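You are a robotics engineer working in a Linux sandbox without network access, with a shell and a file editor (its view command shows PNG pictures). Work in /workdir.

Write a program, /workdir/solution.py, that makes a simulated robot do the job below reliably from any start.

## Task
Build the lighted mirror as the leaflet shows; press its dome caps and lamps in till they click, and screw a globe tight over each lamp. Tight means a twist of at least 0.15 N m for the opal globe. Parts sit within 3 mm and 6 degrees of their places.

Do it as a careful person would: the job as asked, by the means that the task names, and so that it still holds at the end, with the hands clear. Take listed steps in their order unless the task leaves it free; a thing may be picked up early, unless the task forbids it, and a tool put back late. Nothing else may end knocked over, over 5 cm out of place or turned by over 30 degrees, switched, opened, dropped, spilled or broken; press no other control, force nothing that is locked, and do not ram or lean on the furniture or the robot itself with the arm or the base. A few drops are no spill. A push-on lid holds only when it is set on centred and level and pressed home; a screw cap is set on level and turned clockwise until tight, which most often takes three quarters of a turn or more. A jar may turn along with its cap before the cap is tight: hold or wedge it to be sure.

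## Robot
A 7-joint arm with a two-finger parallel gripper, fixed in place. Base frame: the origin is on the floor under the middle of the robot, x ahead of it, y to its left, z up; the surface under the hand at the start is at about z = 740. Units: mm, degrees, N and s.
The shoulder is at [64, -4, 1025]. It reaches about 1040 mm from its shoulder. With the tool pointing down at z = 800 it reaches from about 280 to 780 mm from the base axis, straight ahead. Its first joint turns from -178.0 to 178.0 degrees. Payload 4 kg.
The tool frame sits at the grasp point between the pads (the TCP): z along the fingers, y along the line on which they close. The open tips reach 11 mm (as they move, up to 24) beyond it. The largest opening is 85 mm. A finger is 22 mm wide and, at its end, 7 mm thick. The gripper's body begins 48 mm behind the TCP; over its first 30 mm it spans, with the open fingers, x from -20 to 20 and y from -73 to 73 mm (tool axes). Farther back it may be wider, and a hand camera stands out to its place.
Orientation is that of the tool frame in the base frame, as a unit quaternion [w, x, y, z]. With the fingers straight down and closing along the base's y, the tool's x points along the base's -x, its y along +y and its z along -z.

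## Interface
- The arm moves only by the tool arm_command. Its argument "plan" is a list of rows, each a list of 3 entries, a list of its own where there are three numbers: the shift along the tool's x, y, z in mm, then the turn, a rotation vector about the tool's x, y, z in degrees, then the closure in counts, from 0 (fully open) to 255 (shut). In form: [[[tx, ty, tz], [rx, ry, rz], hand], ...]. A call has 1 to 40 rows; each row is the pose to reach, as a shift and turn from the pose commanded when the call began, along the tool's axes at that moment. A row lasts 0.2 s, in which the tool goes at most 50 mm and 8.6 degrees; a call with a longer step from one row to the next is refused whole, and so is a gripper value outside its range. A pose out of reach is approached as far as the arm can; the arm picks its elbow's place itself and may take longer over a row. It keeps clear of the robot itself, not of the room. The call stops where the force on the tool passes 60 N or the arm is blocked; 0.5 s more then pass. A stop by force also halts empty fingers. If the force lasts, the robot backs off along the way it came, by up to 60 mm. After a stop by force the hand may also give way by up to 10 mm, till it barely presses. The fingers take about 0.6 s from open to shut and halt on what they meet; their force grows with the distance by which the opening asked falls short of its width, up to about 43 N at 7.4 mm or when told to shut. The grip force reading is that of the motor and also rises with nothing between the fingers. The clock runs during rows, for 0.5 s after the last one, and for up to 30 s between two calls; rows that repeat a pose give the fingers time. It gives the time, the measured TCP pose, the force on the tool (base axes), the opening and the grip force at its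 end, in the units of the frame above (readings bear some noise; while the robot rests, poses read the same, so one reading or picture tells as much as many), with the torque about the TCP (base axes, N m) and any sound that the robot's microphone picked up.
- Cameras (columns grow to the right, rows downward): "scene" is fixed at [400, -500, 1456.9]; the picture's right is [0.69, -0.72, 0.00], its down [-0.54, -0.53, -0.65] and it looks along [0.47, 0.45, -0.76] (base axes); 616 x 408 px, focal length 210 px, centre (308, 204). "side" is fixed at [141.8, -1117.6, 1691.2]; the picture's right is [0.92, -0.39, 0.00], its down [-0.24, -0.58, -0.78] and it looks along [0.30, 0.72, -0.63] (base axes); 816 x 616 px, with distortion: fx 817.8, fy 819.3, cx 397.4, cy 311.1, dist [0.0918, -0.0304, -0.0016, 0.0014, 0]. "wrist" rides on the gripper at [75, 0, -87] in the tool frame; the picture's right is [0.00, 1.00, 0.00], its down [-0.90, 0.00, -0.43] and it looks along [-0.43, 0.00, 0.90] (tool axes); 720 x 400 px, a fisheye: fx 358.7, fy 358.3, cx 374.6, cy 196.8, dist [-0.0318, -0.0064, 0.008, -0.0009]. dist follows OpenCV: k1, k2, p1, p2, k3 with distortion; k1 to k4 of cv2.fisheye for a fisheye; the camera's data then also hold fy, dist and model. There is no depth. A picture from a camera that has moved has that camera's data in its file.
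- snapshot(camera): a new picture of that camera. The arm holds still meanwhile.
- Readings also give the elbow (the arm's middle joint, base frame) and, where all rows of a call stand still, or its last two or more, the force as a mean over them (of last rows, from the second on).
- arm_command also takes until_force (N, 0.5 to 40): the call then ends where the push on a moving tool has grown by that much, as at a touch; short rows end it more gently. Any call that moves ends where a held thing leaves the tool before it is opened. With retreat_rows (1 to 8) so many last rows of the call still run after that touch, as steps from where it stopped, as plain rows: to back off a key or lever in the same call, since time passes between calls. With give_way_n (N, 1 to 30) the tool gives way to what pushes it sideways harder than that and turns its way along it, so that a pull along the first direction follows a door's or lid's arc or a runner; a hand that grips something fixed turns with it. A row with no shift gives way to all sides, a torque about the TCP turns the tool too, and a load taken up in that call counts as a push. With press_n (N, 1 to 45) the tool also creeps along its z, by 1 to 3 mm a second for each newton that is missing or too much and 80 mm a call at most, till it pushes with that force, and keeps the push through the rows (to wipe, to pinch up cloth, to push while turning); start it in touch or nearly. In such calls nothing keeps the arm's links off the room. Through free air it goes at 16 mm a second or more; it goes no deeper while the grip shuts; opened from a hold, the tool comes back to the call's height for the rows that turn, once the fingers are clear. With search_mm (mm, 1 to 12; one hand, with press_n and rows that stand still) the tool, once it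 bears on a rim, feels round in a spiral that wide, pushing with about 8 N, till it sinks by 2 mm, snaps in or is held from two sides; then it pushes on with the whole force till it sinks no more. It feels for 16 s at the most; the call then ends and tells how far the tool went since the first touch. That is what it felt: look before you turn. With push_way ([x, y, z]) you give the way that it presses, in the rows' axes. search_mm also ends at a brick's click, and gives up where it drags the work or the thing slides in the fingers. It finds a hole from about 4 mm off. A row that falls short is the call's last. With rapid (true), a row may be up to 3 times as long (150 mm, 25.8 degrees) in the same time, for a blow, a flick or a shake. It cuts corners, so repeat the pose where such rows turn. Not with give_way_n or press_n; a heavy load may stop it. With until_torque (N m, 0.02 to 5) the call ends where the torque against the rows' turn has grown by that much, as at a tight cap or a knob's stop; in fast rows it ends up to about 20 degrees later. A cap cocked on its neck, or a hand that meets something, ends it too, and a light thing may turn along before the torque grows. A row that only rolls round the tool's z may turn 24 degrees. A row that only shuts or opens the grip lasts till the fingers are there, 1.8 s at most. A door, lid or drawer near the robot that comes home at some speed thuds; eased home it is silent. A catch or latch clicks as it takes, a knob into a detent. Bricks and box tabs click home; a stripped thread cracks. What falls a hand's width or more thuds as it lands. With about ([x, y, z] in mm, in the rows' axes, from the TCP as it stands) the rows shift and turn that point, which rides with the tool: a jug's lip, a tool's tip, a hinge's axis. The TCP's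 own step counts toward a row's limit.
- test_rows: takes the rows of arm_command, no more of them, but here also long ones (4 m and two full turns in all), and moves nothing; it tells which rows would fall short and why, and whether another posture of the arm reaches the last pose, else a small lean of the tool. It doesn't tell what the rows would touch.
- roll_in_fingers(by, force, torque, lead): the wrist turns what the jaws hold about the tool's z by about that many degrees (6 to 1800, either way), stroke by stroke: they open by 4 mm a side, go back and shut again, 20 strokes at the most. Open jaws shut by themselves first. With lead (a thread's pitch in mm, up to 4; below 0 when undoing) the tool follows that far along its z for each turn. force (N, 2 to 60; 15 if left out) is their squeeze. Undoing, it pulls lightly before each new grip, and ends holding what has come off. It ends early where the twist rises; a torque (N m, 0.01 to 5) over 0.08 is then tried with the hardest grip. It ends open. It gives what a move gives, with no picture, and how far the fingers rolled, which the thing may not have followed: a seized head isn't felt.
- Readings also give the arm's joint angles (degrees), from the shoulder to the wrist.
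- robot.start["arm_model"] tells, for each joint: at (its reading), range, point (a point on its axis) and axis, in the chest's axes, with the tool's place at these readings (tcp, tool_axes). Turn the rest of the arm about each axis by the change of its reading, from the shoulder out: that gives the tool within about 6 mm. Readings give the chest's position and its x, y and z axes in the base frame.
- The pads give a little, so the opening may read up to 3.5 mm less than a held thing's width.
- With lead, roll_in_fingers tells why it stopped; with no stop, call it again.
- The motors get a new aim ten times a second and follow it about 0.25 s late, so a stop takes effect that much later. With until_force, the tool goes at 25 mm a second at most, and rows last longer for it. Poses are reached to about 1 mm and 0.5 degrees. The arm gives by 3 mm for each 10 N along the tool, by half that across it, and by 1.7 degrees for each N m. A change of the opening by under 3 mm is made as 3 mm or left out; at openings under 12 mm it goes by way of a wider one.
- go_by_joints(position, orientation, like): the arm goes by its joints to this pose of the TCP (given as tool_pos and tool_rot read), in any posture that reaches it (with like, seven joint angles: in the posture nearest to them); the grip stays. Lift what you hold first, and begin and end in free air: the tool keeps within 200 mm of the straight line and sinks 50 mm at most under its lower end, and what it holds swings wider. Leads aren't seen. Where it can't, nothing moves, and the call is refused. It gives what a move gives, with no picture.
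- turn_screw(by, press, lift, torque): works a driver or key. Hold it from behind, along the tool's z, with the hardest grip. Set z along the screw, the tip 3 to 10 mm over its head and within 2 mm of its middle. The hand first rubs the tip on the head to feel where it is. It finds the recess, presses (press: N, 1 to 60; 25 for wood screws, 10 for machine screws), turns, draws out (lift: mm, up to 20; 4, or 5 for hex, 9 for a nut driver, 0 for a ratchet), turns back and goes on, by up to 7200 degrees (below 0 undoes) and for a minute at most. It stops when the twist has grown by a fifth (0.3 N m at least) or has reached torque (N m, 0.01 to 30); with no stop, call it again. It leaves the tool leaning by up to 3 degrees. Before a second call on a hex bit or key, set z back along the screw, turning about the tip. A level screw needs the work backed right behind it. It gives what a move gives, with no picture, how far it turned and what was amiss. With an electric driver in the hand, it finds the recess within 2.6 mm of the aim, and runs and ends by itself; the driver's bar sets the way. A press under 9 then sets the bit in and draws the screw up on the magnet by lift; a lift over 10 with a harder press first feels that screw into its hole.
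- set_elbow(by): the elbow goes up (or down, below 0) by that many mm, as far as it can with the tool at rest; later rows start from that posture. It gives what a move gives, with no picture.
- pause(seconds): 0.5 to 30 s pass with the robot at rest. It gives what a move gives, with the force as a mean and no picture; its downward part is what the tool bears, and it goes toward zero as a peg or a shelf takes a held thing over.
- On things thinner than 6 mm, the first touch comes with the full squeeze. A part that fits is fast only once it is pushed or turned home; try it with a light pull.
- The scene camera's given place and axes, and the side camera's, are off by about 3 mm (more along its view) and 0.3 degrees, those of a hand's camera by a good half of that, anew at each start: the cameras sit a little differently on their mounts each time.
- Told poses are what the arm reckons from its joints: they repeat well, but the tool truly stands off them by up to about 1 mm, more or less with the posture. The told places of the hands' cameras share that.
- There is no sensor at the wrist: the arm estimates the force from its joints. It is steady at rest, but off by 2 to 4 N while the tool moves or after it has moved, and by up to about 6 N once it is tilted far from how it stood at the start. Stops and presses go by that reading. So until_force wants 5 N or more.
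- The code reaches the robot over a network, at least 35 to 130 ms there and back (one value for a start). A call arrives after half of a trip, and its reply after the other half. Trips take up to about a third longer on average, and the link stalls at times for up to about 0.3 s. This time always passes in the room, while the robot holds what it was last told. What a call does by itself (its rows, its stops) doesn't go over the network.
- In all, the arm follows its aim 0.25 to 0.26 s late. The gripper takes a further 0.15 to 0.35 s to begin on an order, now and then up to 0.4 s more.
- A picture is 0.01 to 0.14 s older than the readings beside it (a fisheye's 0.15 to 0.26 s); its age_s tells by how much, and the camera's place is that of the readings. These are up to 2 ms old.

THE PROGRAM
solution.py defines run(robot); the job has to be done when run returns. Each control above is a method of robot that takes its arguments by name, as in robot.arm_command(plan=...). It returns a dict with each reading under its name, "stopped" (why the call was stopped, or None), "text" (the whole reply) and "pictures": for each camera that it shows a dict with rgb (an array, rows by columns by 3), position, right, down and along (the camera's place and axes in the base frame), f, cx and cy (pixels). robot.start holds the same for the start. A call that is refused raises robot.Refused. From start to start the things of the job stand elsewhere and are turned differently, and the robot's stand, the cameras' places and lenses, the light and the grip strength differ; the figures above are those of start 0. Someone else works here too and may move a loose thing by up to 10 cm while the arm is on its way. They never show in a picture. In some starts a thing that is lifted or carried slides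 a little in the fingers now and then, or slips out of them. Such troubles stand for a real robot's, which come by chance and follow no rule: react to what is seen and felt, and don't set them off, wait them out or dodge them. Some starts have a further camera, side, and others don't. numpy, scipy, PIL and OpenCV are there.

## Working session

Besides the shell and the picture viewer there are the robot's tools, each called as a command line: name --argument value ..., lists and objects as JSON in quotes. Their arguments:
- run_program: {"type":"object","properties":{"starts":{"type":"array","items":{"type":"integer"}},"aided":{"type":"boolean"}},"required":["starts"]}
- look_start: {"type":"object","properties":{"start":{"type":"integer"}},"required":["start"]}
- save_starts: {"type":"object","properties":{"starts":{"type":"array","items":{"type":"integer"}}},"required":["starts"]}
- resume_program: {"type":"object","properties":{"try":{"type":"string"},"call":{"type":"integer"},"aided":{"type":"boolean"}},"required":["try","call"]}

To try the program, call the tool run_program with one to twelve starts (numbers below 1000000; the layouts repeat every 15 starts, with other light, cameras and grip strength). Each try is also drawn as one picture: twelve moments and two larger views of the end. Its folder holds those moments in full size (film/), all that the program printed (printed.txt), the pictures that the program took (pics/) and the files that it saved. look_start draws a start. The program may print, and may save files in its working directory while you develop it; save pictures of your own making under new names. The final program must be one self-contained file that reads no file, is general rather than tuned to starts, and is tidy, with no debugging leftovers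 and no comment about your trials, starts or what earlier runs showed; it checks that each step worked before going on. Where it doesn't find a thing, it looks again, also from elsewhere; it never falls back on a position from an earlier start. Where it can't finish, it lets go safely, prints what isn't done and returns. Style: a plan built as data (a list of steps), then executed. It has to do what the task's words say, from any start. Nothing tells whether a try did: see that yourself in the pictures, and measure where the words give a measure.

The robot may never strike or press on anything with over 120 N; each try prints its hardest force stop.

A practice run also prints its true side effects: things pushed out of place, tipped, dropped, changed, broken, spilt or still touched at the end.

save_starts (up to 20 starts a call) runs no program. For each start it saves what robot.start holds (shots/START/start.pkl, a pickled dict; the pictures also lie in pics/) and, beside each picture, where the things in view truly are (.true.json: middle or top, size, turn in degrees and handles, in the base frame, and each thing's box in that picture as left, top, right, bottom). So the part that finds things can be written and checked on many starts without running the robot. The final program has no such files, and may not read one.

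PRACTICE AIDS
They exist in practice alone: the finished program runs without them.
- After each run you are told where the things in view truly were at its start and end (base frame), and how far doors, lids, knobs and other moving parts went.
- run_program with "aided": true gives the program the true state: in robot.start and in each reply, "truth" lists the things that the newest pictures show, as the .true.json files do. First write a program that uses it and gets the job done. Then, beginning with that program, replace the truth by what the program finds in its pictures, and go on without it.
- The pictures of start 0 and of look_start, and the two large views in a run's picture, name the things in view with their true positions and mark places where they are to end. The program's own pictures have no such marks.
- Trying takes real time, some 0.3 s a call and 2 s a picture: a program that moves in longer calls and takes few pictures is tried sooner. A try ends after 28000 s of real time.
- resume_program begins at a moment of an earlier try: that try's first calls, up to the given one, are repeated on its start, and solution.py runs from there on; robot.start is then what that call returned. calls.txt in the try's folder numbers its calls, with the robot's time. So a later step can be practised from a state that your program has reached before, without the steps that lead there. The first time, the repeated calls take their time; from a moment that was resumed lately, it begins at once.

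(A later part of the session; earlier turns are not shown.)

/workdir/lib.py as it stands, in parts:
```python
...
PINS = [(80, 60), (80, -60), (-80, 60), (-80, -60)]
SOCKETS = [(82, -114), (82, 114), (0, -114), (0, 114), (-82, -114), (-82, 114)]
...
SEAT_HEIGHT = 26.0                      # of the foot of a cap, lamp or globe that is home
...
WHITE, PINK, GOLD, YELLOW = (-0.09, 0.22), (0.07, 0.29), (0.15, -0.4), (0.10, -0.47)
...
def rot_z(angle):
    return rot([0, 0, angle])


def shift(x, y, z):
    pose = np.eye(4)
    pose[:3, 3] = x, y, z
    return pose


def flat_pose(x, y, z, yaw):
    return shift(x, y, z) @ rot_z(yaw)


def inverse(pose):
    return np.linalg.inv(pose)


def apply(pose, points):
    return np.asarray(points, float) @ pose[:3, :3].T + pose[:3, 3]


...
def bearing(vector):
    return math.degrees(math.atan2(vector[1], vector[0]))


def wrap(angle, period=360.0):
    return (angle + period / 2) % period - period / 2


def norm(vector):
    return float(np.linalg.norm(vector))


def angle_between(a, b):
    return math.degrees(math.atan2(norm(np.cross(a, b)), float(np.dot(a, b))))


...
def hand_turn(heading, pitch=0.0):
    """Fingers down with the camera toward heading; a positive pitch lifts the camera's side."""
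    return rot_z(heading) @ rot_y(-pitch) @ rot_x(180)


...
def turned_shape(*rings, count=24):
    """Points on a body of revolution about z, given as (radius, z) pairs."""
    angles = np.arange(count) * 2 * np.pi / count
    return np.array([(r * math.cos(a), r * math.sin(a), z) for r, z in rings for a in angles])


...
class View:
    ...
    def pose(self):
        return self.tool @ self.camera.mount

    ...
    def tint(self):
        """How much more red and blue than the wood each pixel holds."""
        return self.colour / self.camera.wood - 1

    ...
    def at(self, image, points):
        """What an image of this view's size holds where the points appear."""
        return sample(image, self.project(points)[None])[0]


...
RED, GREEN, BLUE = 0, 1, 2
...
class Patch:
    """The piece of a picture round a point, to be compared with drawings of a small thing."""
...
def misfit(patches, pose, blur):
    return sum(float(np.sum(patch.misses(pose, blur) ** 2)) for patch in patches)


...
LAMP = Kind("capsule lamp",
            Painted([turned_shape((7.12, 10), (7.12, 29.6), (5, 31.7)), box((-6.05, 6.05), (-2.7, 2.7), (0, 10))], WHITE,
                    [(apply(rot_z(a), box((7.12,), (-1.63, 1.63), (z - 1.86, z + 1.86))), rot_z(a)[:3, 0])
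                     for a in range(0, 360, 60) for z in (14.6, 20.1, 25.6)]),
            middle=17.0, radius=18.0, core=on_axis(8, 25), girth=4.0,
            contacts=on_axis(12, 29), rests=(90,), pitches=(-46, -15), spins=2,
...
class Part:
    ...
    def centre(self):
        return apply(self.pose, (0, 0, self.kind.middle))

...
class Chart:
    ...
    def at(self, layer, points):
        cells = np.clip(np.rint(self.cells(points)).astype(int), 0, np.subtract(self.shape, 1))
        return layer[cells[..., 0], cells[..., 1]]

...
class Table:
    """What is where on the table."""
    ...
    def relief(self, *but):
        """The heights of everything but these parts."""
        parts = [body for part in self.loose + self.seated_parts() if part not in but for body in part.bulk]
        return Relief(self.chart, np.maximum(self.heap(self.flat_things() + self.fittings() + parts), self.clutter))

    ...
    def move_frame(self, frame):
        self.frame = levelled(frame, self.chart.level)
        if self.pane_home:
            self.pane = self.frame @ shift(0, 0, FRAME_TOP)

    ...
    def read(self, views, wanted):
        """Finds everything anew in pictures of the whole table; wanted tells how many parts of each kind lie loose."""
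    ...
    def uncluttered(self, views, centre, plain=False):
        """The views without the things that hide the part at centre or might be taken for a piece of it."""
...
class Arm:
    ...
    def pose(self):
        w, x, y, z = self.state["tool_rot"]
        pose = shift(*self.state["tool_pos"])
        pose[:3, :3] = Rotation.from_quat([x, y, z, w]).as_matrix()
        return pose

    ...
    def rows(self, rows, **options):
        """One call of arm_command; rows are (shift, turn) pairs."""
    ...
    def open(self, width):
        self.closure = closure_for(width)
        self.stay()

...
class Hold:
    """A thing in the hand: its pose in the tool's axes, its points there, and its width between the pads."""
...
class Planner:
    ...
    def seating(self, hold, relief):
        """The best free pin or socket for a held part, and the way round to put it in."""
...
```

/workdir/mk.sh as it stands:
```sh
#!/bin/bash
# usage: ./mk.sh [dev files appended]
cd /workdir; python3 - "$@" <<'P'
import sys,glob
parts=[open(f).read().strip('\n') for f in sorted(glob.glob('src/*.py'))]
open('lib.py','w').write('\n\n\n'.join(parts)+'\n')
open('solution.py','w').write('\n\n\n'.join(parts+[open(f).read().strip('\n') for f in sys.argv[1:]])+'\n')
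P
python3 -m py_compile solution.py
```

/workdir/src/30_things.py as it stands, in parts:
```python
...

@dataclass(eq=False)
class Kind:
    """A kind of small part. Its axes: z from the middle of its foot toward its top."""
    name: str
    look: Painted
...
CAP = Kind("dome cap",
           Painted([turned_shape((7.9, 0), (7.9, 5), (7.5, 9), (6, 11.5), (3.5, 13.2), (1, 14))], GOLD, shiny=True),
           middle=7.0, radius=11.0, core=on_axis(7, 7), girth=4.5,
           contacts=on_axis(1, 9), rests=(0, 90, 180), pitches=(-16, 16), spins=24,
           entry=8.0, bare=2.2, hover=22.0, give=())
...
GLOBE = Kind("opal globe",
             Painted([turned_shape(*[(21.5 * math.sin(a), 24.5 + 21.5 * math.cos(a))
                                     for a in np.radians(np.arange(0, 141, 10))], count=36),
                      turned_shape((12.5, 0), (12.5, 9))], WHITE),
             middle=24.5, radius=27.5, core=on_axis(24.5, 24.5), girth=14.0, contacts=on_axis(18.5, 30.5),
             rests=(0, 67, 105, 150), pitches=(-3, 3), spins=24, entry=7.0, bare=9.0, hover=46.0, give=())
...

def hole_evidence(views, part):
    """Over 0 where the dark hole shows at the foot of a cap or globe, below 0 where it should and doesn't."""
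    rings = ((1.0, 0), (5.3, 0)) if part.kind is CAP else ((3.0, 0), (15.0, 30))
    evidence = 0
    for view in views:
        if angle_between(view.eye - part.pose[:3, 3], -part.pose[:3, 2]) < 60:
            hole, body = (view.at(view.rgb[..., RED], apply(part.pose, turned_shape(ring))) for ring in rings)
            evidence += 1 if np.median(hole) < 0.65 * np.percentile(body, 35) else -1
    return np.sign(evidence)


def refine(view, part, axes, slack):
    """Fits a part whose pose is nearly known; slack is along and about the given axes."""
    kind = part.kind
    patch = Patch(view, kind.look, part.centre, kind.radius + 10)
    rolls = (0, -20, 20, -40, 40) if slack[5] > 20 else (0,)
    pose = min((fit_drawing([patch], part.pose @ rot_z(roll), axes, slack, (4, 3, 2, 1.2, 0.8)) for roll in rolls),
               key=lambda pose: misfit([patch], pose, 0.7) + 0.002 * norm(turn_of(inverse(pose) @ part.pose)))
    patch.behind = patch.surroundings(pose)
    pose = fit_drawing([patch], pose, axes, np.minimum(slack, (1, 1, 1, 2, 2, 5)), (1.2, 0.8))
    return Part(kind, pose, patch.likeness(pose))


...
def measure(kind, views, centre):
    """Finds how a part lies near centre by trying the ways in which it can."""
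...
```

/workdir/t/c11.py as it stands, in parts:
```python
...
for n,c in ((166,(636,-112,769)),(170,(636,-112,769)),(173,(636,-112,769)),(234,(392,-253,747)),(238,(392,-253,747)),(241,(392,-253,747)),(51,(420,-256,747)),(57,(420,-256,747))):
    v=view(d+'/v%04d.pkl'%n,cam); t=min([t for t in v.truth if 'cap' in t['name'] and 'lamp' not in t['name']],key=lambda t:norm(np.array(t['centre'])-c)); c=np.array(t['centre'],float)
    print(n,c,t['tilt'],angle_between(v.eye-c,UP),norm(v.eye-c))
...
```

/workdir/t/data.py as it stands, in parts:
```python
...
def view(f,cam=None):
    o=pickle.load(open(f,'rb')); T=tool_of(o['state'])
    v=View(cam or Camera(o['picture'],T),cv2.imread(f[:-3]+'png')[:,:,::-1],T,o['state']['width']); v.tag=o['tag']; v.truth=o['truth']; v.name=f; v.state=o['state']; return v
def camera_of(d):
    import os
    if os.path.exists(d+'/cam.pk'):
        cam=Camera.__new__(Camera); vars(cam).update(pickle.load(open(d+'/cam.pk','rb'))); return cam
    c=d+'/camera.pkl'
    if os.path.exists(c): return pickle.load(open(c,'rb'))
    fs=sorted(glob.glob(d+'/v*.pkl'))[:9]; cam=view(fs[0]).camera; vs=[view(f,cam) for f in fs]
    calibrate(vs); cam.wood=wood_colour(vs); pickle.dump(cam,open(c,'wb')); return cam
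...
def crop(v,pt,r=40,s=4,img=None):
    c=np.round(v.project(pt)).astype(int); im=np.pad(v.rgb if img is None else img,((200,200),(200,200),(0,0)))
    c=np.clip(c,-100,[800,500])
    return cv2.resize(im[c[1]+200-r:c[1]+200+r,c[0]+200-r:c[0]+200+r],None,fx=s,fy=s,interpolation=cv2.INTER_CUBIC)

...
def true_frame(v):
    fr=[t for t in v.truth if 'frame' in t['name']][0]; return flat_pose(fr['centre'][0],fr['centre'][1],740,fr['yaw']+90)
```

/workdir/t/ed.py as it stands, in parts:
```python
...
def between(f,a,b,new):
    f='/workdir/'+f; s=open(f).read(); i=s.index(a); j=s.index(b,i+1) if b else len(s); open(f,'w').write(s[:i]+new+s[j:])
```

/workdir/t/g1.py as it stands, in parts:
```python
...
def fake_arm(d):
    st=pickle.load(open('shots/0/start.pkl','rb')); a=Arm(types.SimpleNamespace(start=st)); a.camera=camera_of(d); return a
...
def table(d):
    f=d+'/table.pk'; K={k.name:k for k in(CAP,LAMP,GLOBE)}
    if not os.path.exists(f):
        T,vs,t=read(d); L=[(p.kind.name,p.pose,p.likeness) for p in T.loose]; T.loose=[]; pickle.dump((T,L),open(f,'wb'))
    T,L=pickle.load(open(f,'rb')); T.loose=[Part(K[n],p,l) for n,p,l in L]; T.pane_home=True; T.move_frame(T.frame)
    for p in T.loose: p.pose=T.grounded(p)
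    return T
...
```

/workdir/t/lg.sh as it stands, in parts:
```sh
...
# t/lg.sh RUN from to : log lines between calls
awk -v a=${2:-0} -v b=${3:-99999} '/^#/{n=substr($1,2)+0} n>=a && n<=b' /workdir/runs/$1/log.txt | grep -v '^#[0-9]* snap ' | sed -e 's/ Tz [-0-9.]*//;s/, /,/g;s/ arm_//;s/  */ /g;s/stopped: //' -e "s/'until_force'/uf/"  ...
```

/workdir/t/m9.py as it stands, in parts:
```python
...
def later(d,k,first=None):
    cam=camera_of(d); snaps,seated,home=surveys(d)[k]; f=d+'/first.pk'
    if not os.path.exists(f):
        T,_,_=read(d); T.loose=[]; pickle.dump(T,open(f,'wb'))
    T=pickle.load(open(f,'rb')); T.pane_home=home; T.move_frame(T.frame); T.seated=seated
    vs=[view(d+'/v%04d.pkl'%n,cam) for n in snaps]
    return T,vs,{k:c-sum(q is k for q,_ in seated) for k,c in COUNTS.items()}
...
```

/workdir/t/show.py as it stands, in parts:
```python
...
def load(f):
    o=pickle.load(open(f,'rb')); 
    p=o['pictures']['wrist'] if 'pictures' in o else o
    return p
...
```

View /workdir/v/a.png

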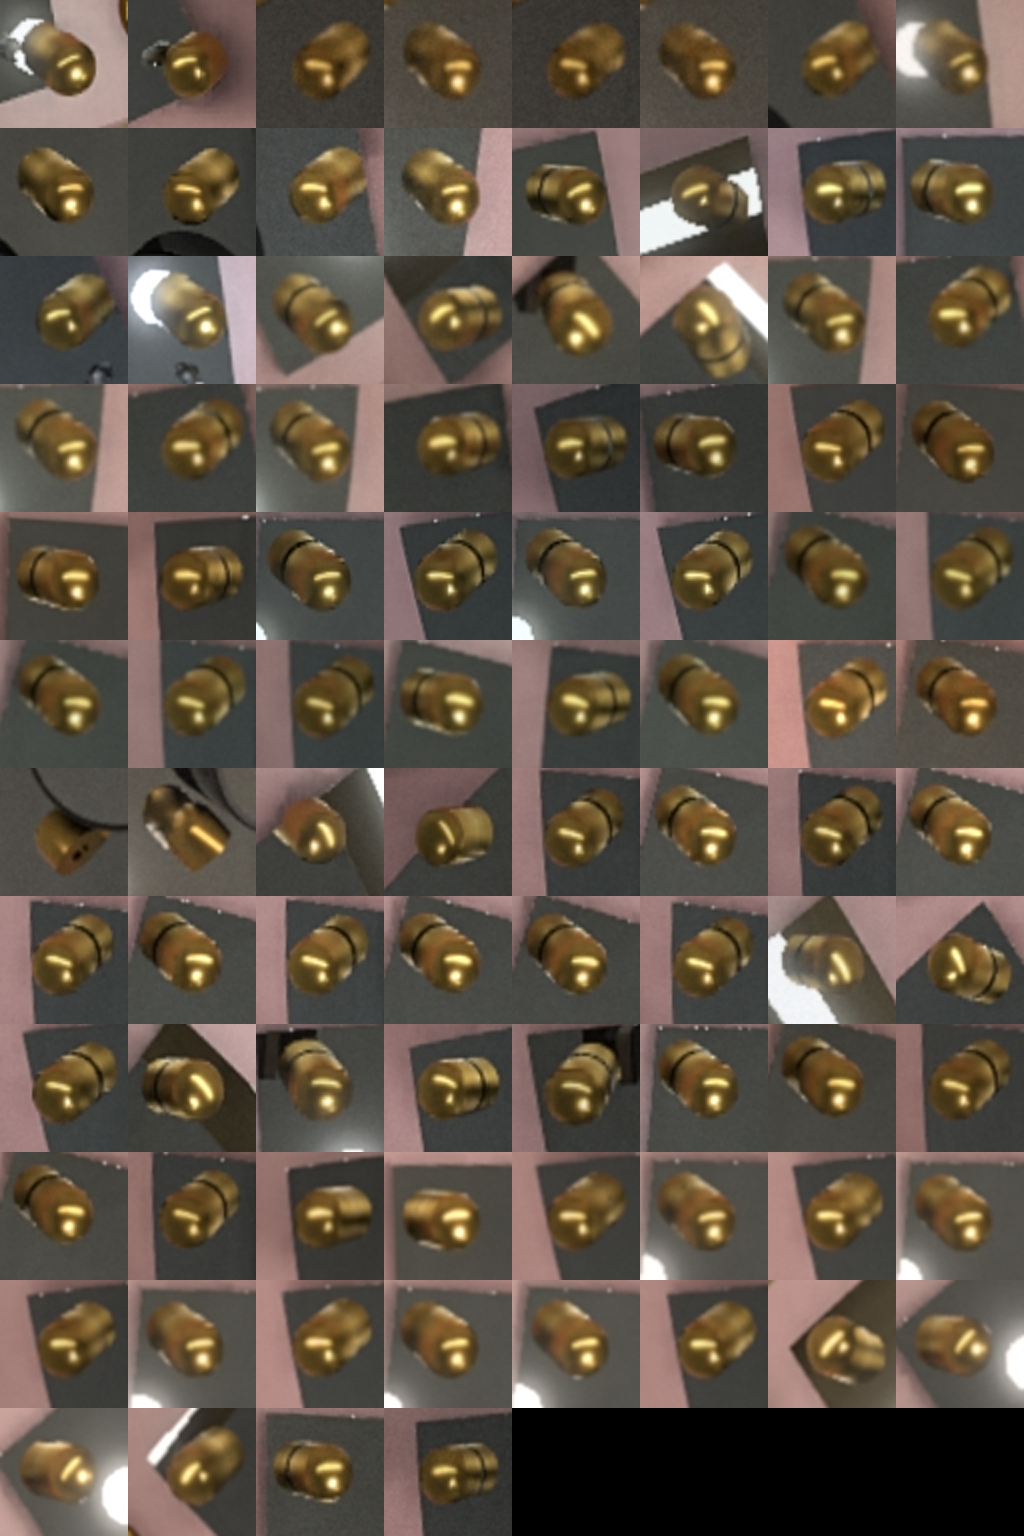

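```bash
cd /workdir && cp -r src src_022 && cat > t/e.py <<'E'
from t.ed import *
between('src/30_things.py','def hole_evidence','def refine','''def hole_evidence(views, part):
    """1 where the dark hole shows at the foot of a cap or globe, -1 where it should and doesn't, else 0."""
    def contrast(view, pose, hole, body, share):
        hole, body = (view.at(view.rgb[..., GREEN], apply(pose, points)) for points in (hole, body))
        return np.median(hole) / (np.percentile(body, share) + 1)

    facing = [view for view in views if angle_between(view.eye - part.pose[:3, 3], -part.pose[:3, 2]) < 60]
    if part.kind is GLOBE:
        return np.sign(sum(np.sign(0.65 - contrast(view, part.pose, *GLOBE_HOLE, 35)) for view in facing))
    steps = np.arange(-2, 2.1) * (1.2 if part.tilt > 150 else 0.5)
    contrasts = [contrast(view, part.pose @ shift(x, y, 0), *CAP_HOLE, 10) for view in facing for x in steps for y in steps]
    return np.sign(0.5 - min(contrasts, default=0.5))


''')
sub('src/30_things.py','''

@dataclass(eq=False)
class Part:''','''CAP_HOLE = turned_shape((1.2, 0), count=8), turned_shape((4.2, 0), (6, 0), count=16)    # points in it, and round it
GLOBE_HOLE = turned_shape((3, 0)), turned_shape((15, 30))


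@dataclass(eq=False)
class Part:''')
E
python -m t.e; ./mk.sh; cat > t/c15.py <<'E'
from t.data import *
import time
cs=pickle.load(open('t/capcases.pk','rb')); rng=np.random.default_rng(0); n=0
k,m=int(sys.argv[1]),int(sys.argv[2])
for d,fs,c,x in cs[k::m]:
    cam=camera_of(d); vs=[view(f,cam) for f in fs[:2]]
    fr=[v for v in vs if any('frame' in t['name'] for t in v.truth)]
    T=Table(true_frame(fr[0]) if fr else flat_pose(2000,0,740,0)); T.pane_home=True; T.move_frame(T.frame)
    c=c.copy()
    if x['centre'][2]>765: c[2]=max(c[2],min(x['centre'][2],773))
    t=time.time(); p=measure(CAP,T.uncluttered(vs,c),c); e=p.centre-x['centre']; n+=1
    if abs(p.tilt-x['tilt'])>10 or x['tilt']>20 or p.likeness<.8 or norm(e[:2])>2.5 or abs(e[2])>3: print(d[-11:],fs[0][-8:-4],'z',x['centre'][2],'t',x['tilt'],round(p.tilt),round(p.likeness,2),e.round(1),round(wrap(bearing(p.pose[:3,2])-x['yaw'])) if 20<p.tilt<160 else '','%.1fs'%(time.time()-t),flush=True)
print(n)
E
(timeout 570 python -m t.c15 0 2 > v/o0 2>&1 & timeout 570 python -m t.c15 1 2 > v/o1 2>&1; wait); cat v/o0 v/o1 | sort
```

```text
/015_start7 0109 z 747.0 t 180 180 1.0 [-0.5 -0.1 -0.5]  0.4s
/015_start7 0134 z 748.0 t 90 90 0.99 [-0.6  0.2  0.1] -89 0.4s
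/015_start7 0189 z 748.0 t 90 90 1.0 [-0.5 -0.4  0.6] -90 0.4s
021_start30 0106 z 769.0 t 180 180 0.46 [-0.2  1.  -4.5]  0.7s
021_start30 0188 z 769.0 t 180 180 0.43 [-0.1  0.6 -4.4]  0.6s
021_start30 0240 z 769.0 t 180 180 0.46 [-1.2  1.6 -4.5]  0.6s
021_start30 0339 z 769.0 t 180 180 0.49 [-1.   1.5 -4.6]  0.6s
021_start30 0391 z 769.0 t 180 180 0.49 [-1.2  2.3 -5.8]  0.6s
021_start30 0506 z 769.0 t 180 180 0.67 [-1.1  1.4 -5.4]  0.6s
021_start30 0527 z 748.0 t 90 90 1.0 [-0.8 -0.5  0.7] -90 0.5s
021_start30 0667 z 773.0 t 0 0 0.7 [-0.9 -0.4 -4.6]  0.6s
021_start37 0050 z 747.0 t 180 180 0.94 [-0.   1.2 -0.5]  0.5s
021_start37 0072 z 748.0 t 90 90 1.0 [ 0.   1.5 -0.3] -90 0.5s
021_start37 0152 z 773.0 t 0 0 0.7 [-0.  -1.6 -2.7]  0.6s
021_start37 0233 z 756.0 t 90 90 1.0 [-0.9  0.2 -0.2] -90 0.5s
021_start43 0185 z 774.0 t 0 0 0.73 [ 1.1  2.  -4.3]  0.6s
021_start43 0230 z 748.0 t 90 0 0.96 [ 0.1 -0.9  4. ]  0.5s
021_start43 0294 z 770.0 t 90 0 0.77 [-2.7  1.5 -2. ]  0.6s
021_start43 0360 z 748.0 t 90 90 1.0 [-0.6  1.6  0.8] 90 0.5s
022_start46 0363 z 748.0 t 90 0 0.9 [-0.1 -0.3  4.6]  0.5s
022_start46 0433 z 748.0 t 90 90 1.0 [-0.4 -1.1  0.3] -89 0.5s
022_start46 0489 z 748.0 t 90 90 1.0 [-0.  -0.2  0.4] -92 0.5s
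022_start47 0166 z 769.0 t 180 180 0.71 [ 0.4  0.9 -7.2]  0.6s
022_start47 0234 z 747.0 t 180 180 0.62 [ 1.4  1.1 -4.2]  0.4s
022_start47 0653 z 747.0 t 180 180 0.99 [ 0.2  0.3 -0.4]  0.5s
022_start47 0675 z 748.0 t 90 90 1.0 [0.9 0.3 0.3] 91 0.5s
022_start47 0752 z 748.0 t 90 90 0.99 [-0.3  0.1  0.1] 91 0.4s
022_start47 0772 z 748.0 t 90 90 1.0 [ 0.3 -0.5 -0.9] 89 0.4s
022_start50 0277 z 748.0 t 90 90 1.0 [-0.3  1.1  0.2] 90 0.4s
022_start50 0298 z 748.0 t 90 90 1.0 [ 0.1 -0.5  0.9] 88 0.5s
022_start52 0223 z 747.0 t 180 180 1.0 [0.8 0.5 0.8]  0.5s
022_start52 0245 z 748.0 t 90 90 1.0 [1.1 0.4 0.6] -89 0.4s
022_start55 0206 z 748.0 t 109 0 0.83 [ 0.9 -1.2  5.8]  0.5s
022_start55 0262 z 774.0 t 109 0 0.54 [-1.8 -1.4 -5.2]  0.6s
022_start55 0427 z 748.0 t 90 90 0.99 [ 0.2  0.  -0.1] 91 0.5s
022_start56 0230 z 773.0 t 0 0 0.89 [ 0.1 -1.4 -3.5]  0.5s
022_start56 0541 z 747.0 t 0 0 1.0 [-2.1 -0.2  3.3]  0.5s
022_start56 0618 z 774.0 t 0 0 0.67 [ 2.1 -2.6 -1.8]  0.5s
022_start56 0676 z 778.0 t 3 0 0.75 [-0.2 -0.2 -6.5]  0.5s
022_start59 0249 z 747.0 t 180 180 1.0 [-0.4  0.2  0.3]  0.4s
022_start59 0272 z 748.0 t 90 90 1.0 [-0.   1.   0.7] -90 0.4s
113
114
```

```bash
cd /workdir && cat > t/c16.py <<'E'
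from t.data import *
import lib
cs=pickle.load(open('t/capcases.pk','rb')); ims=[]
for d,fs,c,x in cs:
    if 60<x['tilt']<120 and d[-2:]+fs[0][-8:-4] in '430230 430294 460363 550206 550262 460433 470675'.split():
        cam=camera_of(d); vs=[view(f,cam) for f in fs]; ct=np.array(x['centre'],float)
        row=[crop(v,ct,26,3) for v in vs]+[np.zeros((156,156,3),np.uint8)]*(3-len(vs))
        row+=[cv2.resize((np.clip(Patch(v,CAP.look,ct,23).tint[...,1]/GOLD[1],0,1)*255).astype(np.uint8),(156,156))[...,None].repeat(3,2) for v in vs]+[np.zeros((156,156,3),np.uint8)]*(3-len(vs))
        ims.append(np.hstack(row))
        om=lib.outline_misfit; res=[]
        def spy(p,part):
            r=om(p,part); res.append((round(part.tilt),round(r,2),round(misfit(p,part.pose,.7),2),round(part.centre[2]-ct[2],1))); return r
        lib.outline_misfit=spy; p=measure(CAP,vs[:2],c); print(d[-2:],fs[0][-8:-4],res[-5:]); p=measure(CAP,vs,c); print('   3:',round(p.tilt),res[-5:]); lib.outline_misfit=om
cv2.imwrite('v/a.png',np.vstack(ims)[:,:,::-1])
E
timeout 200 python -m t.c16 | sed 's/np.float64//g'
```

```text
43 0230 [(180, 8.9, 48.54, (4.0)), (0, 5.64, 7.05, (4.0)), (90, 4.42, 5.26, (1.6)), (90, 6.05, 6.67, (1.7)), (180, 5.93, 7.21, (-1.6))]
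   3: 90 [(180, 11.73, 75.81, (3.6)), (0, 7.95, 13.24, (3.6)), (90, 4.81, 7.0, (1.2)), (90, 4.9, 6.99, (1.2)), (180, 8.02, 13.01, (-2.2))]
43 0294 [(180, 35.09, 87.17, (3.9)), (0, 29.91, 37.69, (3.9)), (90, 28.02, 29.93, (0.9)), (90, 29.77, 33.15, (1.3)), (180, 29.8, 36.81, (-1.8))]
   3: 0 [(180, 82.48, 172.37, (4.6)), (0, 71.95, 101.4, (4.3)), (90, 67.21, 87.57, (2.4)), (90, 69.78, 87.52, (2.3)), (180, 70.28, 100.11, (-0.9))]
46 0363 [(180, 11.4, 54.31, (4.6)), (0, 2.41, 17.58, (4.6)), (90, 1.88, 4.48, (1.5)), (90, 4.02, 11.25, (2.6)), (180, 2.96, 17.53, (-0.9))]
   3: 90 [(180, 13.51, 74.59, (4.4)), (0, 4.39, 21.65, (4.5)), (90, 2.7, 7.44, (1.4)), (90, 6.8, 16.91, (2.5)), (180, 4.65, 21.27, (-1.2))]
46 0433 [(180, 7.04, 56.12, (3.3)), (0, 3.22, 7.34, (3.4)), (90, 0.95, 1.27, (0.3)), (90, 2.07, 4.05, (1.0)), (180, 3.17, 6.56, (-2.3))]
   3: 90 [(180, 18.1, 105.16, (2.7)), (0, 4.37, 10.06, (2.7)), (90, 2.0, 3.13, (-0.4)), (90, 8.47, 9.84, (0.5)), (180, 6.17, 10.96, (-2.5))]
47 0675 [(180, 6.27, 58.24, (2.9)), (0, 3.1, 7.78, (2.9)), (90, 0.88, 2.22, (0.3)), (90, 0.88, 2.18, (0.3)), (180, 3.33, 7.45, (-2.9))]
   3: 90 [(180, 17.84, 107.17, (2.6)), (0, 4.58, 9.72, (2.6)), (90, 2.02, 4.35, (-0.2)), (90, 7.53, 11.38, (0.5)), (180, 5.91, 11.86, (-2.6))]
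55 0206 [(180, 23.34, 63.03, (5.9)), (0, 12.02, 31.47, (5.8)), (90, 8.62, 20.2, (3.7)), (90, 8.59, 20.0, (3.5)), (180, 11.6, 30.13, (1.0))]
   3: 0 [(180, 30.15, 96.22, (5.9)), (0, 15.55, 37.1, (5.6)), (90, 12.66, 24.07, (3.7)), (90, 11.47, 24.41, (3.7)), (180, 15.06, 36.03, (0.9))]
55 0262 [(180, 22.45, 67.98, (3.1)), (0, 17.3, 29.8, (3.0)), (90, 17.24, 29.29, (1.2)), (90, 16.1, 25.92, (1.0)), (180, 15.86, 27.93, (-2.2))]
   3: 90 [(180, 35.32, 119.37, (3.1)), (0, 26.59, 57.07, (2.9)), (90, 26.88, 55.81, (0.8)), (90, 19.05, 53.51, (1.3)), (180, 25.61, 56.09, (-2.1))]
```

View /workdir/v/a.png

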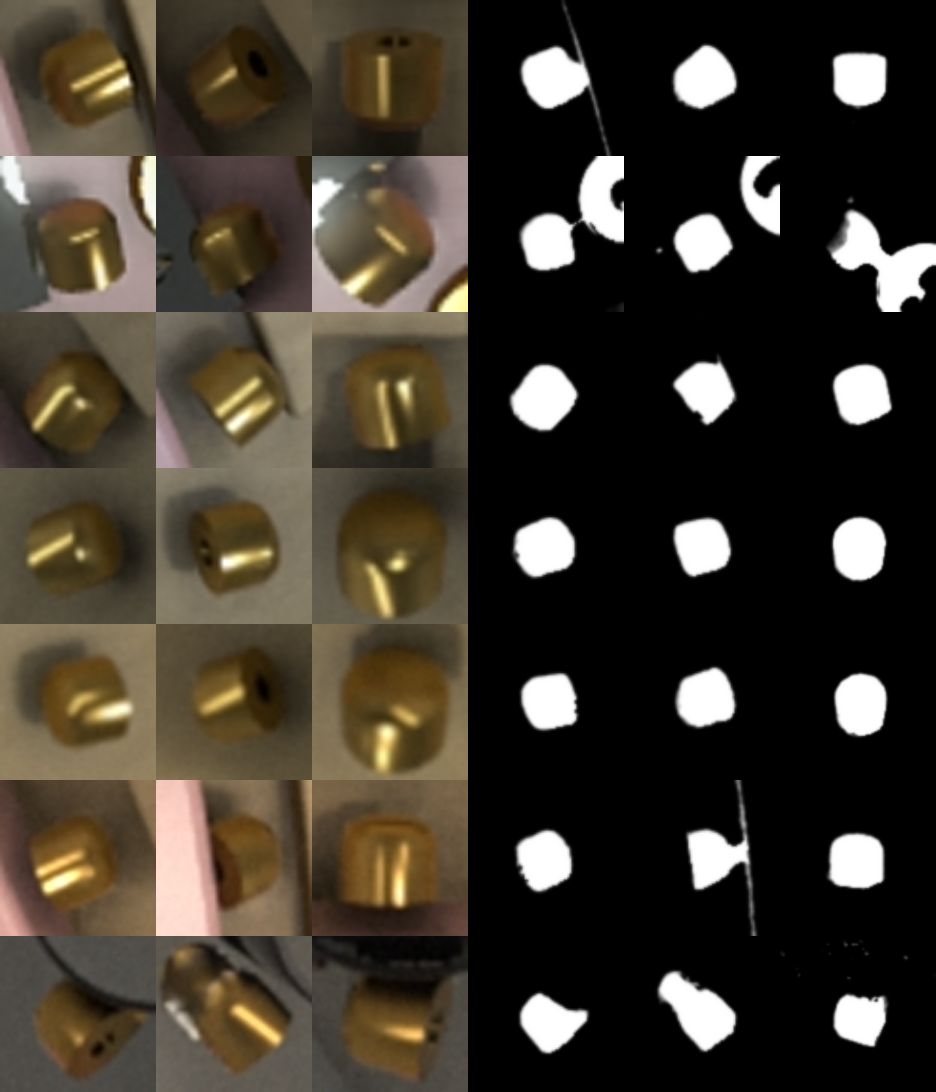

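```bash
cd /workdir && cat > t/c17.py <<'E'
from t.data import *
import lib
cs=pickle.load(open('t/capcases.pk','rb')); out=[]
k,m=int(sys.argv[1]),int(sys.argv[2]); om=lib.outline_misfit
for d,fs,c,x in cs[k::m]:
    if x['tilt']>150: continue
    cam=camera_of(d); vs=[view(f,cam) for f in fs[:2]]
    fr=[v for v in vs if any('frame' in t['name'] for t in v.truth)]
    T=Table(true_frame(fr[0]) if fr else flat_pose(2000,0,740,0)); T.pane_home=True; T.move_frame(T.frame)
    c=c.copy(); res=[]
    if x['centre'][2]>765: c[2]=max(c[2],min(x['centre'][2],773))
    def spy(p,part):
        r=om(p,part); res.append((round(part.tilt),r,misfit(p,part.pose,.7),part.centre[2]-x['centre'][2],hole_evidence(vs,part))); return r
    lib.outline_misfit=spy; p=measure(CAP,T.uncluttered(vs,c),c)
    out.append((d[-2:]+' '+fs[0][-8:-4],x['tilt'],x['centre'][2],res[-4:]))
pickle.dump(out,open('v/r%d.pk'%k,'wb'))
E
(timeout 570 python -m t.c17 0 2 & timeout 570 python -m t.c17 1 2; wait); cat > t/c18.py <<'E'
import pickle,numpy as np
R=pickle.load(open('v/r0.pk','rb'))+pickle.load(open('v/r1.pk','rb')); rows=[]
for n,t,z,res in R:
    u=[r for r in res if r[0]<20][0]; l=min([r for r in res if 60<r[0]<120],key=lambda r:r[1]+.3*r[2])
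    rows.append((t>45,u[1]-l[1],u[2]-l[2],u[1],u[2],u[3],l[4],z,n))
f=lambda r:'%d dO %.2f dM %.2f | O %.1f M %.1f dz %.1f hole %d z %d %s'%r
for r in sorted([r for r in rows if r[0]],key=lambda r:r[1]): print(f(r))
for r in sorted([r for r in rows if not r[0]],key=lambda r:-r[1]-.3*r[2])[:16]: print(f(r))
E
python t/c18.py
```

```text
1 dO 0.03 dM 3.71 | O 34.4 M 66.0 dz -5.2 hole 0 z 774 55 0262
1 dO 0.53 dM 13.10 | O 2.4 M 17.6 dz 4.6 hole 0 z 748 46 0363
1 dO 0.76 dM 7.01 | O 2.0 M 10.3 dz 3.1 hole 0 z 748 55 0427
1 dO 1.17 dM 7.25 | O 2.2 M 9.0 dz 2.8 hole 0 z 748 30 0527
1 dO 1.21 dM 1.79 | O 5.6 M 7.1 dz 4.0 hole 0 z 748 43 0230
1 dO 1.33 dM 11.25 | O 2.7 M 14.2 dz 2.0 hole 0 z 748 47 0752
1 dO 1.52 dM 6.12 | O 2.4 M 7.6 dz 2.6 hole 0 z 748 t7 0189
1 dO 1.60 dM 2.31 | O 2.5 M 3.7 dz 3.7 hole 0 z 748 43 0360
1 dO 1.91 dM 7.05 | O 3.3 M 9.9 dz 1.8 hole 0 z 756 37 0233
1 dO 2.07 dM 15.41 | O 2.9 M 18.1 dz 4.1 hole 0 z 748 46 0489
1 dO 2.15 dM 5.32 | O 3.4 M 7.5 dz 2.3 hole 0 z 748 47 0772
1 dO 2.22 dM 5.60 | O 3.1 M 7.8 dz 2.9 hole 0 z 748 47 0675
1 dO 2.26 dM 6.06 | O 3.2 M 7.3 dz 3.4 hole 0 z 748 46 0433
1 dO 2.35 dM 4.31 | O 3.3 M 6.2 dz 3.3 hole 0 z 748 59 0272
1 dO 2.38 dM 4.92 | O 3.4 M 6.6 dz 2.1 hole 0 z 748 37 0072
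1 dO 2.39 dM 9.63 | O 3.3 M 11.3 dz 2.5 hole 0 z 748 50 0277
1 dO 2.49 dM 3.71 | O 3.2 M 5.2 dz 3.2 hole 0 z 748 52 0245
1 dO 2.63 dM 4.75 | O 3.3 M 8.1 dz 2.6 hole 0 z 748 t7 0134
1 dO 3.01 dM 6.90 | O 3.8 M 9.2 dz 4.0 hole 0 z 748 50 0298
1 dO 3.43 dM 11.47 | O 12.0 M 31.5 dz 5.8 hole 0 z 748 55 0206
1 dO 12.01 dM 13.05 | O 41.4 M 69.1 dz -2.0 hole 0 z 770 43 0294
0 dO 10.52 dM 12.72 | O 37.2 M 47.1 dz -2.7 hole 0 z 773 37 0152
0 dO 7.93 dM 5.34 | O 27.6 M 32.2 dz 0.9 hole 0 z 769 39 0171
0 dO 6.52 dM 8.76 | O 22.3 M 25.1 dz 0.4 hole 0 z 774 47 0494
0 dO 3.26 dM 17.82 | O 32.5 M 68.6 dz -1.8 hole 0 z 774 56 0618
0 dO 5.91 dM 5.91 | O 25.0 M 37.9 dz -4.3 hole 0 z 774 43 0185
0 dO 1.34 dM 14.58 | O 12.4 M 35.1 dz 2.6 hole 0 z 747 30 0574
0 dO -0.23 dM 14.29 | O 21.4 M 51.0 dz -4.6 hole 0 z 773 30 0667
0 dO 2.49 dM 4.51 | O 11.5 M 21.5 dz -0.5 hole 0 z 769 50 0379
0 dO 1.77 dM 5.21 | O 19.3 M 24.1 dz -1.0 hole 0 z 773 46 0238
0 dO 0.67 dM 6.15 | O 37.9 M 44.6 dz -0.1 hole 0 z 769 41 0186
0 dO 1.86 dM 0.61 | O 37.9 M 47.5 dz -6.5 hole 0 z 778 56 0676
0 dO 1.01 dM 1.86 | O 8.5 M 11.2 dz 0.6 hole 0 z 774 47 0563
0 dO -0.30 dM 2.52 | O 5.0 M 8.6 dz 0.8 hole 0 z 774 52 0174
0 dO 0.14 dM 0.96 | O 8.0 M 9.6 dz 0.1 hole 0 z 773 58 0487
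0 dO 0.80 dM -1.91 | O 2.7 M 4.5 dz 1.6 hole 0 z 747 47 0630
0 dO -0.37 dM 1.04 | O 5.1 M 8.6 dz 1.0 hole 0 z 774 50 0194
```

```bash
cd /workdir && f(){ sed -e 's/ Tz [-0-9.]*//;s/, /,/g;s/ arm_//;s/  */ /g;s/stops so far.*61 N//;s/ j \[[-0-9,]*\]//;s/^[0-9]*[-:]//' -e "s/'until_force'/uf/" | cut -c1-150; }; for r in 50 58 59; do echo "--- $r"; grep -n -B26 "does not go over" runs/022_start$r/log.txt | grep 'inspected\|truth-hold\|present\|lowered\|TROUBLE' | f ; done;  for r in 50 57 58; do echo "--- $r"; grep -n -B11 "has slipped out" runs/022_start$r/log.txt | grep 'inspected\|truth-hold\|present\|lowered\|TROUBLE\|grasp\|refine\| arm_ 1 ' | f ; done
```

```text
--- 50
= inspected opal globe [-64.9 37.9 52.3] tilt 0.0 like 0.83 dTRUE [ 0.3 -1.2 4.3] tilt 69 yaw -69.0
= lowered -0.2 [-0.1 -0.3]
= truth-hold in tool axes [-1.7 -1. 3. ] tilt 71 (mine 0.3) yaw -71.0 (mine -0.2)
= truth-hold in tool axes [-1. -0.1 2.9] tilt 70 (mine 0.2) yaw 125.0 (mine -164.2)
= present (0,114) at [ 0.1 114.2 60.1] head 120 pitch 0
= lowered 25.2 [0.7 0.3]
!!! TROUBLE the globe does not go over the lamp
--- 58
= inspected opal globe [20.3 14.1 50.5] tilt 0.0 like 0.89 dTRUE [-0.9 -1.2 2.5] tilt 90 yaw 137.0
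= lowered 0.2 [ 0.3 -0.3]
= truth-hold in tool axes [-0.5 1.1 2.1] tilt 86 (mine 0.0) yaw 129.0 (mine -0.1)
= truth-hold in tool axes [-1. 1.9 2.3] tilt 85 (mine 0.0) yaw -148.0 (mine 83.8)
= present (0,-114) at [ -0.2 -113.5 59.4] head 89 pitch 0
= lowered 25.7 [ 0.2 -0.6]
!!! TROUBLE the globe does not go over the lamp
= inspected opal globe [-160.9 -278. 24.5] tilt 0.0 like 0.90 dTRUE [ -96.2 -155.4 -24.5] tilt 0 yaw -6.0
= lowered 0.1 [0.5 0.5]
= present (-82,114) at [-82.2 114.4 58.8] head 120 pitch 0
= lowered 24.9 [0.8 0.5]
!!! TROUBLE the globe does not go over the lamp
= inspected opal globe [-161.9 -262.8 24.5] tilt 0.0 like 0.94 dTRUE [ -97.2 -138. -24.5] tilt 0 yaw -6.0
= lowered 0.2 [ 0.1 -0.1]
= present (-82,114) at [-81.8 113.9 59.2] head 119 pitch 0
= lowered 25.9 [-0.5 0.7]
!!! TROUBLE the globe does not go over the lamp
--- 59
= inspected opal globe [-157.4 -245.4 24.5] tilt 0.0 like 0.92 dTRUE [0.4 0.4 3.5] tilt 67 yaw 152.0
= lowered 0.0 [0.4 0.1]
= truth-hold in tool axes [-0.1 -1. 1.3] tilt 61 (mine 0.1) yaw 152.0 (mine -0.2)
= truth-hold in tool axes [-0.9 -1.2 1.2] tilt 61 (mine 0.1) yaw -91.0 (mine 116.8)
= present (-82,114) at [-82. 114.2 60.2] head 120 pitch 0
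= lowered 24.1 [-0.4 1. ]
!!! TROUBLE the globe does not go over the lamp
--- 50
= lowered 0.3 [0.2 0.5]
#226 1 t 366.8 r778 [346.6,-757.1,768.8] F [1.0,-0.1,0.5] w 16.0
= truth-hold in tool axes [ 1.1 -0.6 0.2] tilt 1 (mine 1.4) yaw 107.0 (mine 0.0)
!!! TROUBLE what the hand held has slipped out
--- 57
= inspected capsule lamp [-153.9 259.6 7.4] tilt 91.3 like 0.96 dTRUE [ 0.2 -0.3 0.4] tilt 90 yaw 92.0
= grasp 3.54 at [-154. 262.3 26.3] head 91 pitch -7 open 24 hold [-0.22 0. 19.14] alpha -98.8 skew 0.0 roll -2.7 False
= refine capsule lamp [-154.2 258.9 7.4] tilt 91.3 like 0.98 dTRUE [-0.2 -1. 0.4] tilt 90 yaw 92.0 moved [-0.3 -0.7 0. ]
= lowered 0.2 [0.4 0.4]
#250 1 t 410.9 r850 [447.1,307.2,765.7] F [-0.1,-1.9,2.6] w 0.0
!!! TROUBLE what the hand held has slipped out
--- 58
= inspected capsule lamp [ 183.5 -150.6 7.1] tilt 90.1 like 0.96 dTRUE [-1.3 1.5 0.1] tilt 90 yaw 19.0
= grasp 13.29 at [ 170.6 -153. 24.8] head 4 pitch 44 open 51 hold [-3.31 -1.27 21.71] alpha -45.3 skew -70.0 roll 89.3 False
= refine capsule lamp [ 183.1 -150.1 7.1] tilt 90.1 like 0.97 dTRUE [-1.6 2.1 0.1] tilt 90 yaw 19.0 moved [-0.3 0.6 0. ]
= lowered -0.2 [ 0. -0.1]
#828 1 t 1319.3 r2602 [740.7,-275.6,765.5] F [0.7,1.0,1.5] w 19.9 stopped in row 1: the held thing left the tool; the commanded pose is now the measur
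!!! TROUBLE what the hand held has slipped out
= inspected capsule lamp [215.9 295. 7.3] tilt 91.0 like 0.92 dTRUE [-0.9 -1.9 0.3] tilt 90 yaw -24.0
= grasp 12.68 at [211.9 299.4 25.8] head 142 pitch -37 open 51 hold [ 6.64 -1.1 18.25] alpha -130.5 skew -70.0 roll 26.2 False
= refine capsule lamp [216.9 295.3 7.3] tilt 91.0 like 0.67 dTRUE [ 0.1 -1.6 0.3] tilt 90 yaw -24.0 moved [1.1 0.3 0. ]
= lowered -0.4 [ 0.1 -0.1]
#881 1 t 1404.4 r2732 [832.7,172.1,765.6] F [0.0,-1.0,0.7] w 25.6
!!! TROUBLE what the hand held has slipped out
= inspected capsule lamp [ 188.3 -157. 7.4] tilt 91.3 like 0.95 dTRUE [-1.8 1.5 0.4] tilt 90 yaw 38.0
= grasp 12.72 at [ 176.1 -164.1 24.1] head 24 pitch 52 open 51 hold [-4.74 -1.34 21.33] alpha -41.2 skew -70.0 roll -77.9 False
= refine capsule lamp [ 187.8 -156.8 7.4] tilt 91.3 like 0.94 dTRUE [-2.3 1.8 0.4] tilt 90 yaw 38.0 moved [-0.5 0.3 0. ]
= lowered 0.0 [0.1 0.1]
#1114 1 t 1784.9 r3350 [745.9,-285.8,764.1] F [-0.9,2.1,0.9] w 23.2
!!! TROUBLE what the hand held has slipped out
```

```bash
cd /workdir && cat > t/g5.py <<'E'
from t.g1 import *
for d in sys.argv[1:]:
    d='runs/'+d; T=table(d); a=fake_arm(d); P=Planner(a,T); T.loose=[p for p in T.loose if p.kind is GLOBE]; print(d,T.frame[:3,3].round(),round(bearing(T.frame[:3,0])))
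    for last in SOCKETS:
        T.seated={(LAMP,at):flat_pose(*at,SEAT_HEIGHT,90) for at in SOCKETS if at!=last}; T.seated.update({(CAP,at):flat_pose(*at,SEAT_HEIGHT,90) for at in PINS}); r=T.relief(); s=''
        for roll in range(-90,90,15):
            cs=[]
            for alpha in (-45,-30):
                tool=shift(0,0,20)@hand_turn(0,alpha)@shift(0,0,-19); h=Hold(LAMP,inverse(tool)@rot_z(roll),14.2); cs.append(P.seating(h,r).cost)
            s+=' %.1f/%.1f'%tuple(cs)
        print('%12s'%(last,),s)
E
timeout 550 python -m t.g5 022_start46 022_start50 022_start59
```

```text
runs/022_start46 [ 598. -107.  740.] 0
  (82, -114)  0.5/0.7 inf/inf 1.4/inf 0.2/0.3 0.0/0.0 0.0/0.0 0.0/0.0 0.2/0.1 0.0/0.0 0.0/0.0 0.0/0.0 0.0/0.1
   (82, 114)  inf/inf 1.1/0.9 0.0/0.1 0.0/0.0 0.0/0.0 0.0/0.0 0.1/0.0 0.0/0.0 0.0/0.0 0.0/0.0 0.1/0.2 inf/1.1
   (0, -114)  0.7/0.4 inf/inf inf/inf 0.6/0.4 0.0/0.0 0.0/0.0 0.0/0.0 0.0/0.0 0.0/0.0 0.0/0.0 0.0/0.0 0.0/0.0
    (0, 114)  inf/1.4 inf/0.8 0.2/0.1 0.0/0.0 0.0/0.0 0.0/0.0 0.0/0.0 0.0/0.0 0.0/0.0 0.0/0.0 0.3/0.1 inf/1.1
 (-82, -114)  1.3/0.2 inf/0.3 inf/0.4 inf/0.2 0.4/0.0 0.0/0.0 0.0/0.0 0.0/0.0 0.0/0.0 0.0/0.0 0.0/0.0 0.1/0.0
  (-82, 114)  inf/0.0 inf/0.0 1.1/0.0 0.3/0.0 0.0/0.0 0.0/0.0 0.0/0.0 0.0/0.0 0.0/0.0 0.4/0.0 1.3/0.0 inf/0.0
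runs/022_start50 [ 433. -444.  740.] -44
  (82, -114)  0.9/1.1 inf/inf 0.9/1.1 0.1/0.2 0.0/0.0 0.0/0.0 0.1/0.1 1.0/0.6 0.1/0.1 0.0/0.0 0.0/0.0 0.1/0.2
   (82, 114)  inf/inf 0.5/0.7 0.0/0.1 inf/0.0 inf/0.0 0.9/0.0 0.3/0.1 0.0/0.0 0.0/0.0 0.0/0.0 0.2/0.3 1.4/inf
   (0, -114)  1.3/0.8 inf/inf inf/1.2 0.1/0.2 0.0/0.0 0.0/0.0 0.0/0.0 0.0/0.0 0.0/0.0 0.0/0.0 0.0/0.0 0.0/0.1
    (0, 114)  inf/inf 1.2/0.6 0.0/0.0 0.0/0.0 0.0/0.0 0.0/0.0 0.0/0.0 0.0/0.0 0.0/0.0 0.0/0.0 0.4/0.3 inf/inf
 (-82, -114)  inf/0.5 inf/0.8 inf/0.8 0.9/0.2 0.0/0.0 0.0/0.0 0.0/0.0 0.0/0.0 0.0/0.0 0.0/0.0 0.0/0.0 0.1/0.0
  (-82, 114)  inf/0.3 inf/0.1 0.5/0.0 0.0/0.0 0.0/0.0 0.0/0.0 0.0/0.0 0.0/0.0 0.0/0.0 0.3/0.0 inf/0.1 inf/0.2
runs/022_start59 [ 597. -103.  740.] -3
  (82, -114)  0.7/0.9 inf/inf 1.0/1.3 0.1/0.2 0.0/0.0 0.0/0.0 0.0/0.0 0.3/0.1 0.0/0.0 0.0/0.0 0.0/0.0 0.0/0.1
   (82, 114)  inf/inf 0.5/0.7 0.0/0.1 0.0/0.0 0.0/0.0 0.7/0.0 0.0/0.0 0.0/0.0 0.0/0.0 0.0/0.0 0.1/0.3 inf/1.5
   (0, -114)  1.5/0.6 inf/inf inf/1.5 0.3/0.2 0.0/0.0 0.0/0.0 0.0/0.0 0.0/0.0 0.0/0.0 0.0/0.0 0.0/0.0 0.0/0.0
    (0, 114)  inf/inf inf/0.6 0.0/0.0 0.0/0.0 0.0/0.0 0.0/0.0 0.0/0.0 0.0/0.0 0.0/0.0 0.0/0.0 0.6/0.2 inf/1.4
 (-82, -114)  inf/0.1 inf/0.2 inf/0.2 inf/0.1 0.4/0.0 0.0/0.0 0.0/0.0 0.0/0.0 0.0/0.0 0.0/0.0 0.0/0.0 0.4/0.0
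  (-82, 114)  inf/0.0 inf/0.0 1.0/0.0 0.1/0.0 0.0/0.0 0.0/0.0 0.0/0.0 0.0/0.0 0.0/0.0 0.7/0.0 inf/0.0 inf/0.0
```

```bash
cd /workdir && grep -n -B3 "no room" runs/022_start52/log.txt | grep "snap\|inspected" | cut -c1-140 | head -14; cat > t/l5.py <<'E'
from t.m9 import *
d='runs/022_start52'; L=open(d+'/log.txt').read().split('\n'); ims=[]; cam=camera_of(d)
ks=[i for i,l in enumerate(L) if 'no room' in l and 'lamp' in l]
T,_,_=later(d,len([l for l in L[:ks[0]] if l.startswith('= table')])-1)
for i in ks[:4]:
    ns=[int(l.split()[0][1:]) for l in L[i-14:i] if 'snap part' in l][-2:]; vs=[view(d+'/v%04d.pkl'%n,cam) for n in ns]
    t=min([t for t in vs[0].truth if 'lamp' in t['name']],key=lambda t:norm(apply(inverse(T.frame),t['centre'])-(34,-89,29))); c=np.array(t['centre'],float)
    us=T.uncluttered(vs,c); p=measure(LAMP,us,c); print(ns,(p.centre-c).round(1),p.tilt,p.likeness,t['yaw'],bearing(p.pose[:3,2]))
    ims.append(np.hstack([crop(v,c,50,2) for v in vs]+[crop(u,c,50,2,(np.clip(u.tint[...,1]/WHITE[1],0,1)*200*u.clear+55*u.clear).astype(np.uint8)[...,None].repeat(3,2)) for u in us]))
cv2.imwrite('v/a.png',np.vstack(ims)[:,:,::-1])
E
timeout 300 python -m t.l5
```

```text
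150-#133 snap part cap 649 -42 767
151-= inspected dome cap [80.4 60.3 24.7] tilt 0.0 like 0.98 dTRUE [-0.1  0.7 -9.3] tilt 0 yaw 69.0
414-#375 snap part lamp 606 -188 768
415-= inspected capsule lamp [ 32.9 -82.5  24.3] tilt 84.9 like 0.70 dTRUE [-1.5  6.3 -4.7] tilt 90 yaw 121.0
566-#523 snap part lamp 606 -189 768
567-= inspected capsule lamp [ 35.2 -80.2  24.4] tilt 85.8 like 0.70 dTRUE [-1.8  5.8 -4.6] tilt 90 yaw 121.0
601-#567 snap part lamp 607 -188 769
602-= inspected capsule lamp [ 33.7 -82.4  23.6] tilt 83.8 like 0.69 dTRUE [-1.6  6.2 -5.4] tilt 90 yaw 121.0
741-#711 snap part lamp 607 -188 768
742-= inspected capsule lamp [ 33.8 -83.   25.6] tilt 81.5 like 0.65 dTRUE [-1.8  5.5 -3.4] tilt 90 yaw 121.0
777-#756 snap part lamp 607 -188 768
778-= inspected capsule lamp [ 32.9 -81.6  23.1] tilt 80.4 like 0.66 dTRUE [-1.5  7.3 -5.9] tilt 90 yaw 121.0
870-#844 snap part lamp 606 -188 767
871-= inspected capsule lamp [ 36.6 -80.4  23.2] tilt 101.0 like 0.67 dTRUE [ 1.1  8.3 -5.8] tilt 90 yaw 121.0
[372, 375] [-1.3  3.3 -1.9] 85.3194194013958 0.6614753153914248 121.0 -142.1314446154062
[520, 523] [-1.7  3.9 -3.9] 86.28168359534307 0.6454940020397343 121.0 -142.7151073399353
[564, 567] [-1.5  3.9 -3.7] 82.97767263126514 0.6406464233934881 121.0 -139.9037372813285
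[708, 711] [-1.8  4.9 -4.6] 82.09417469870994 0.6474304429899134 121.0 -139.17724298998255
```

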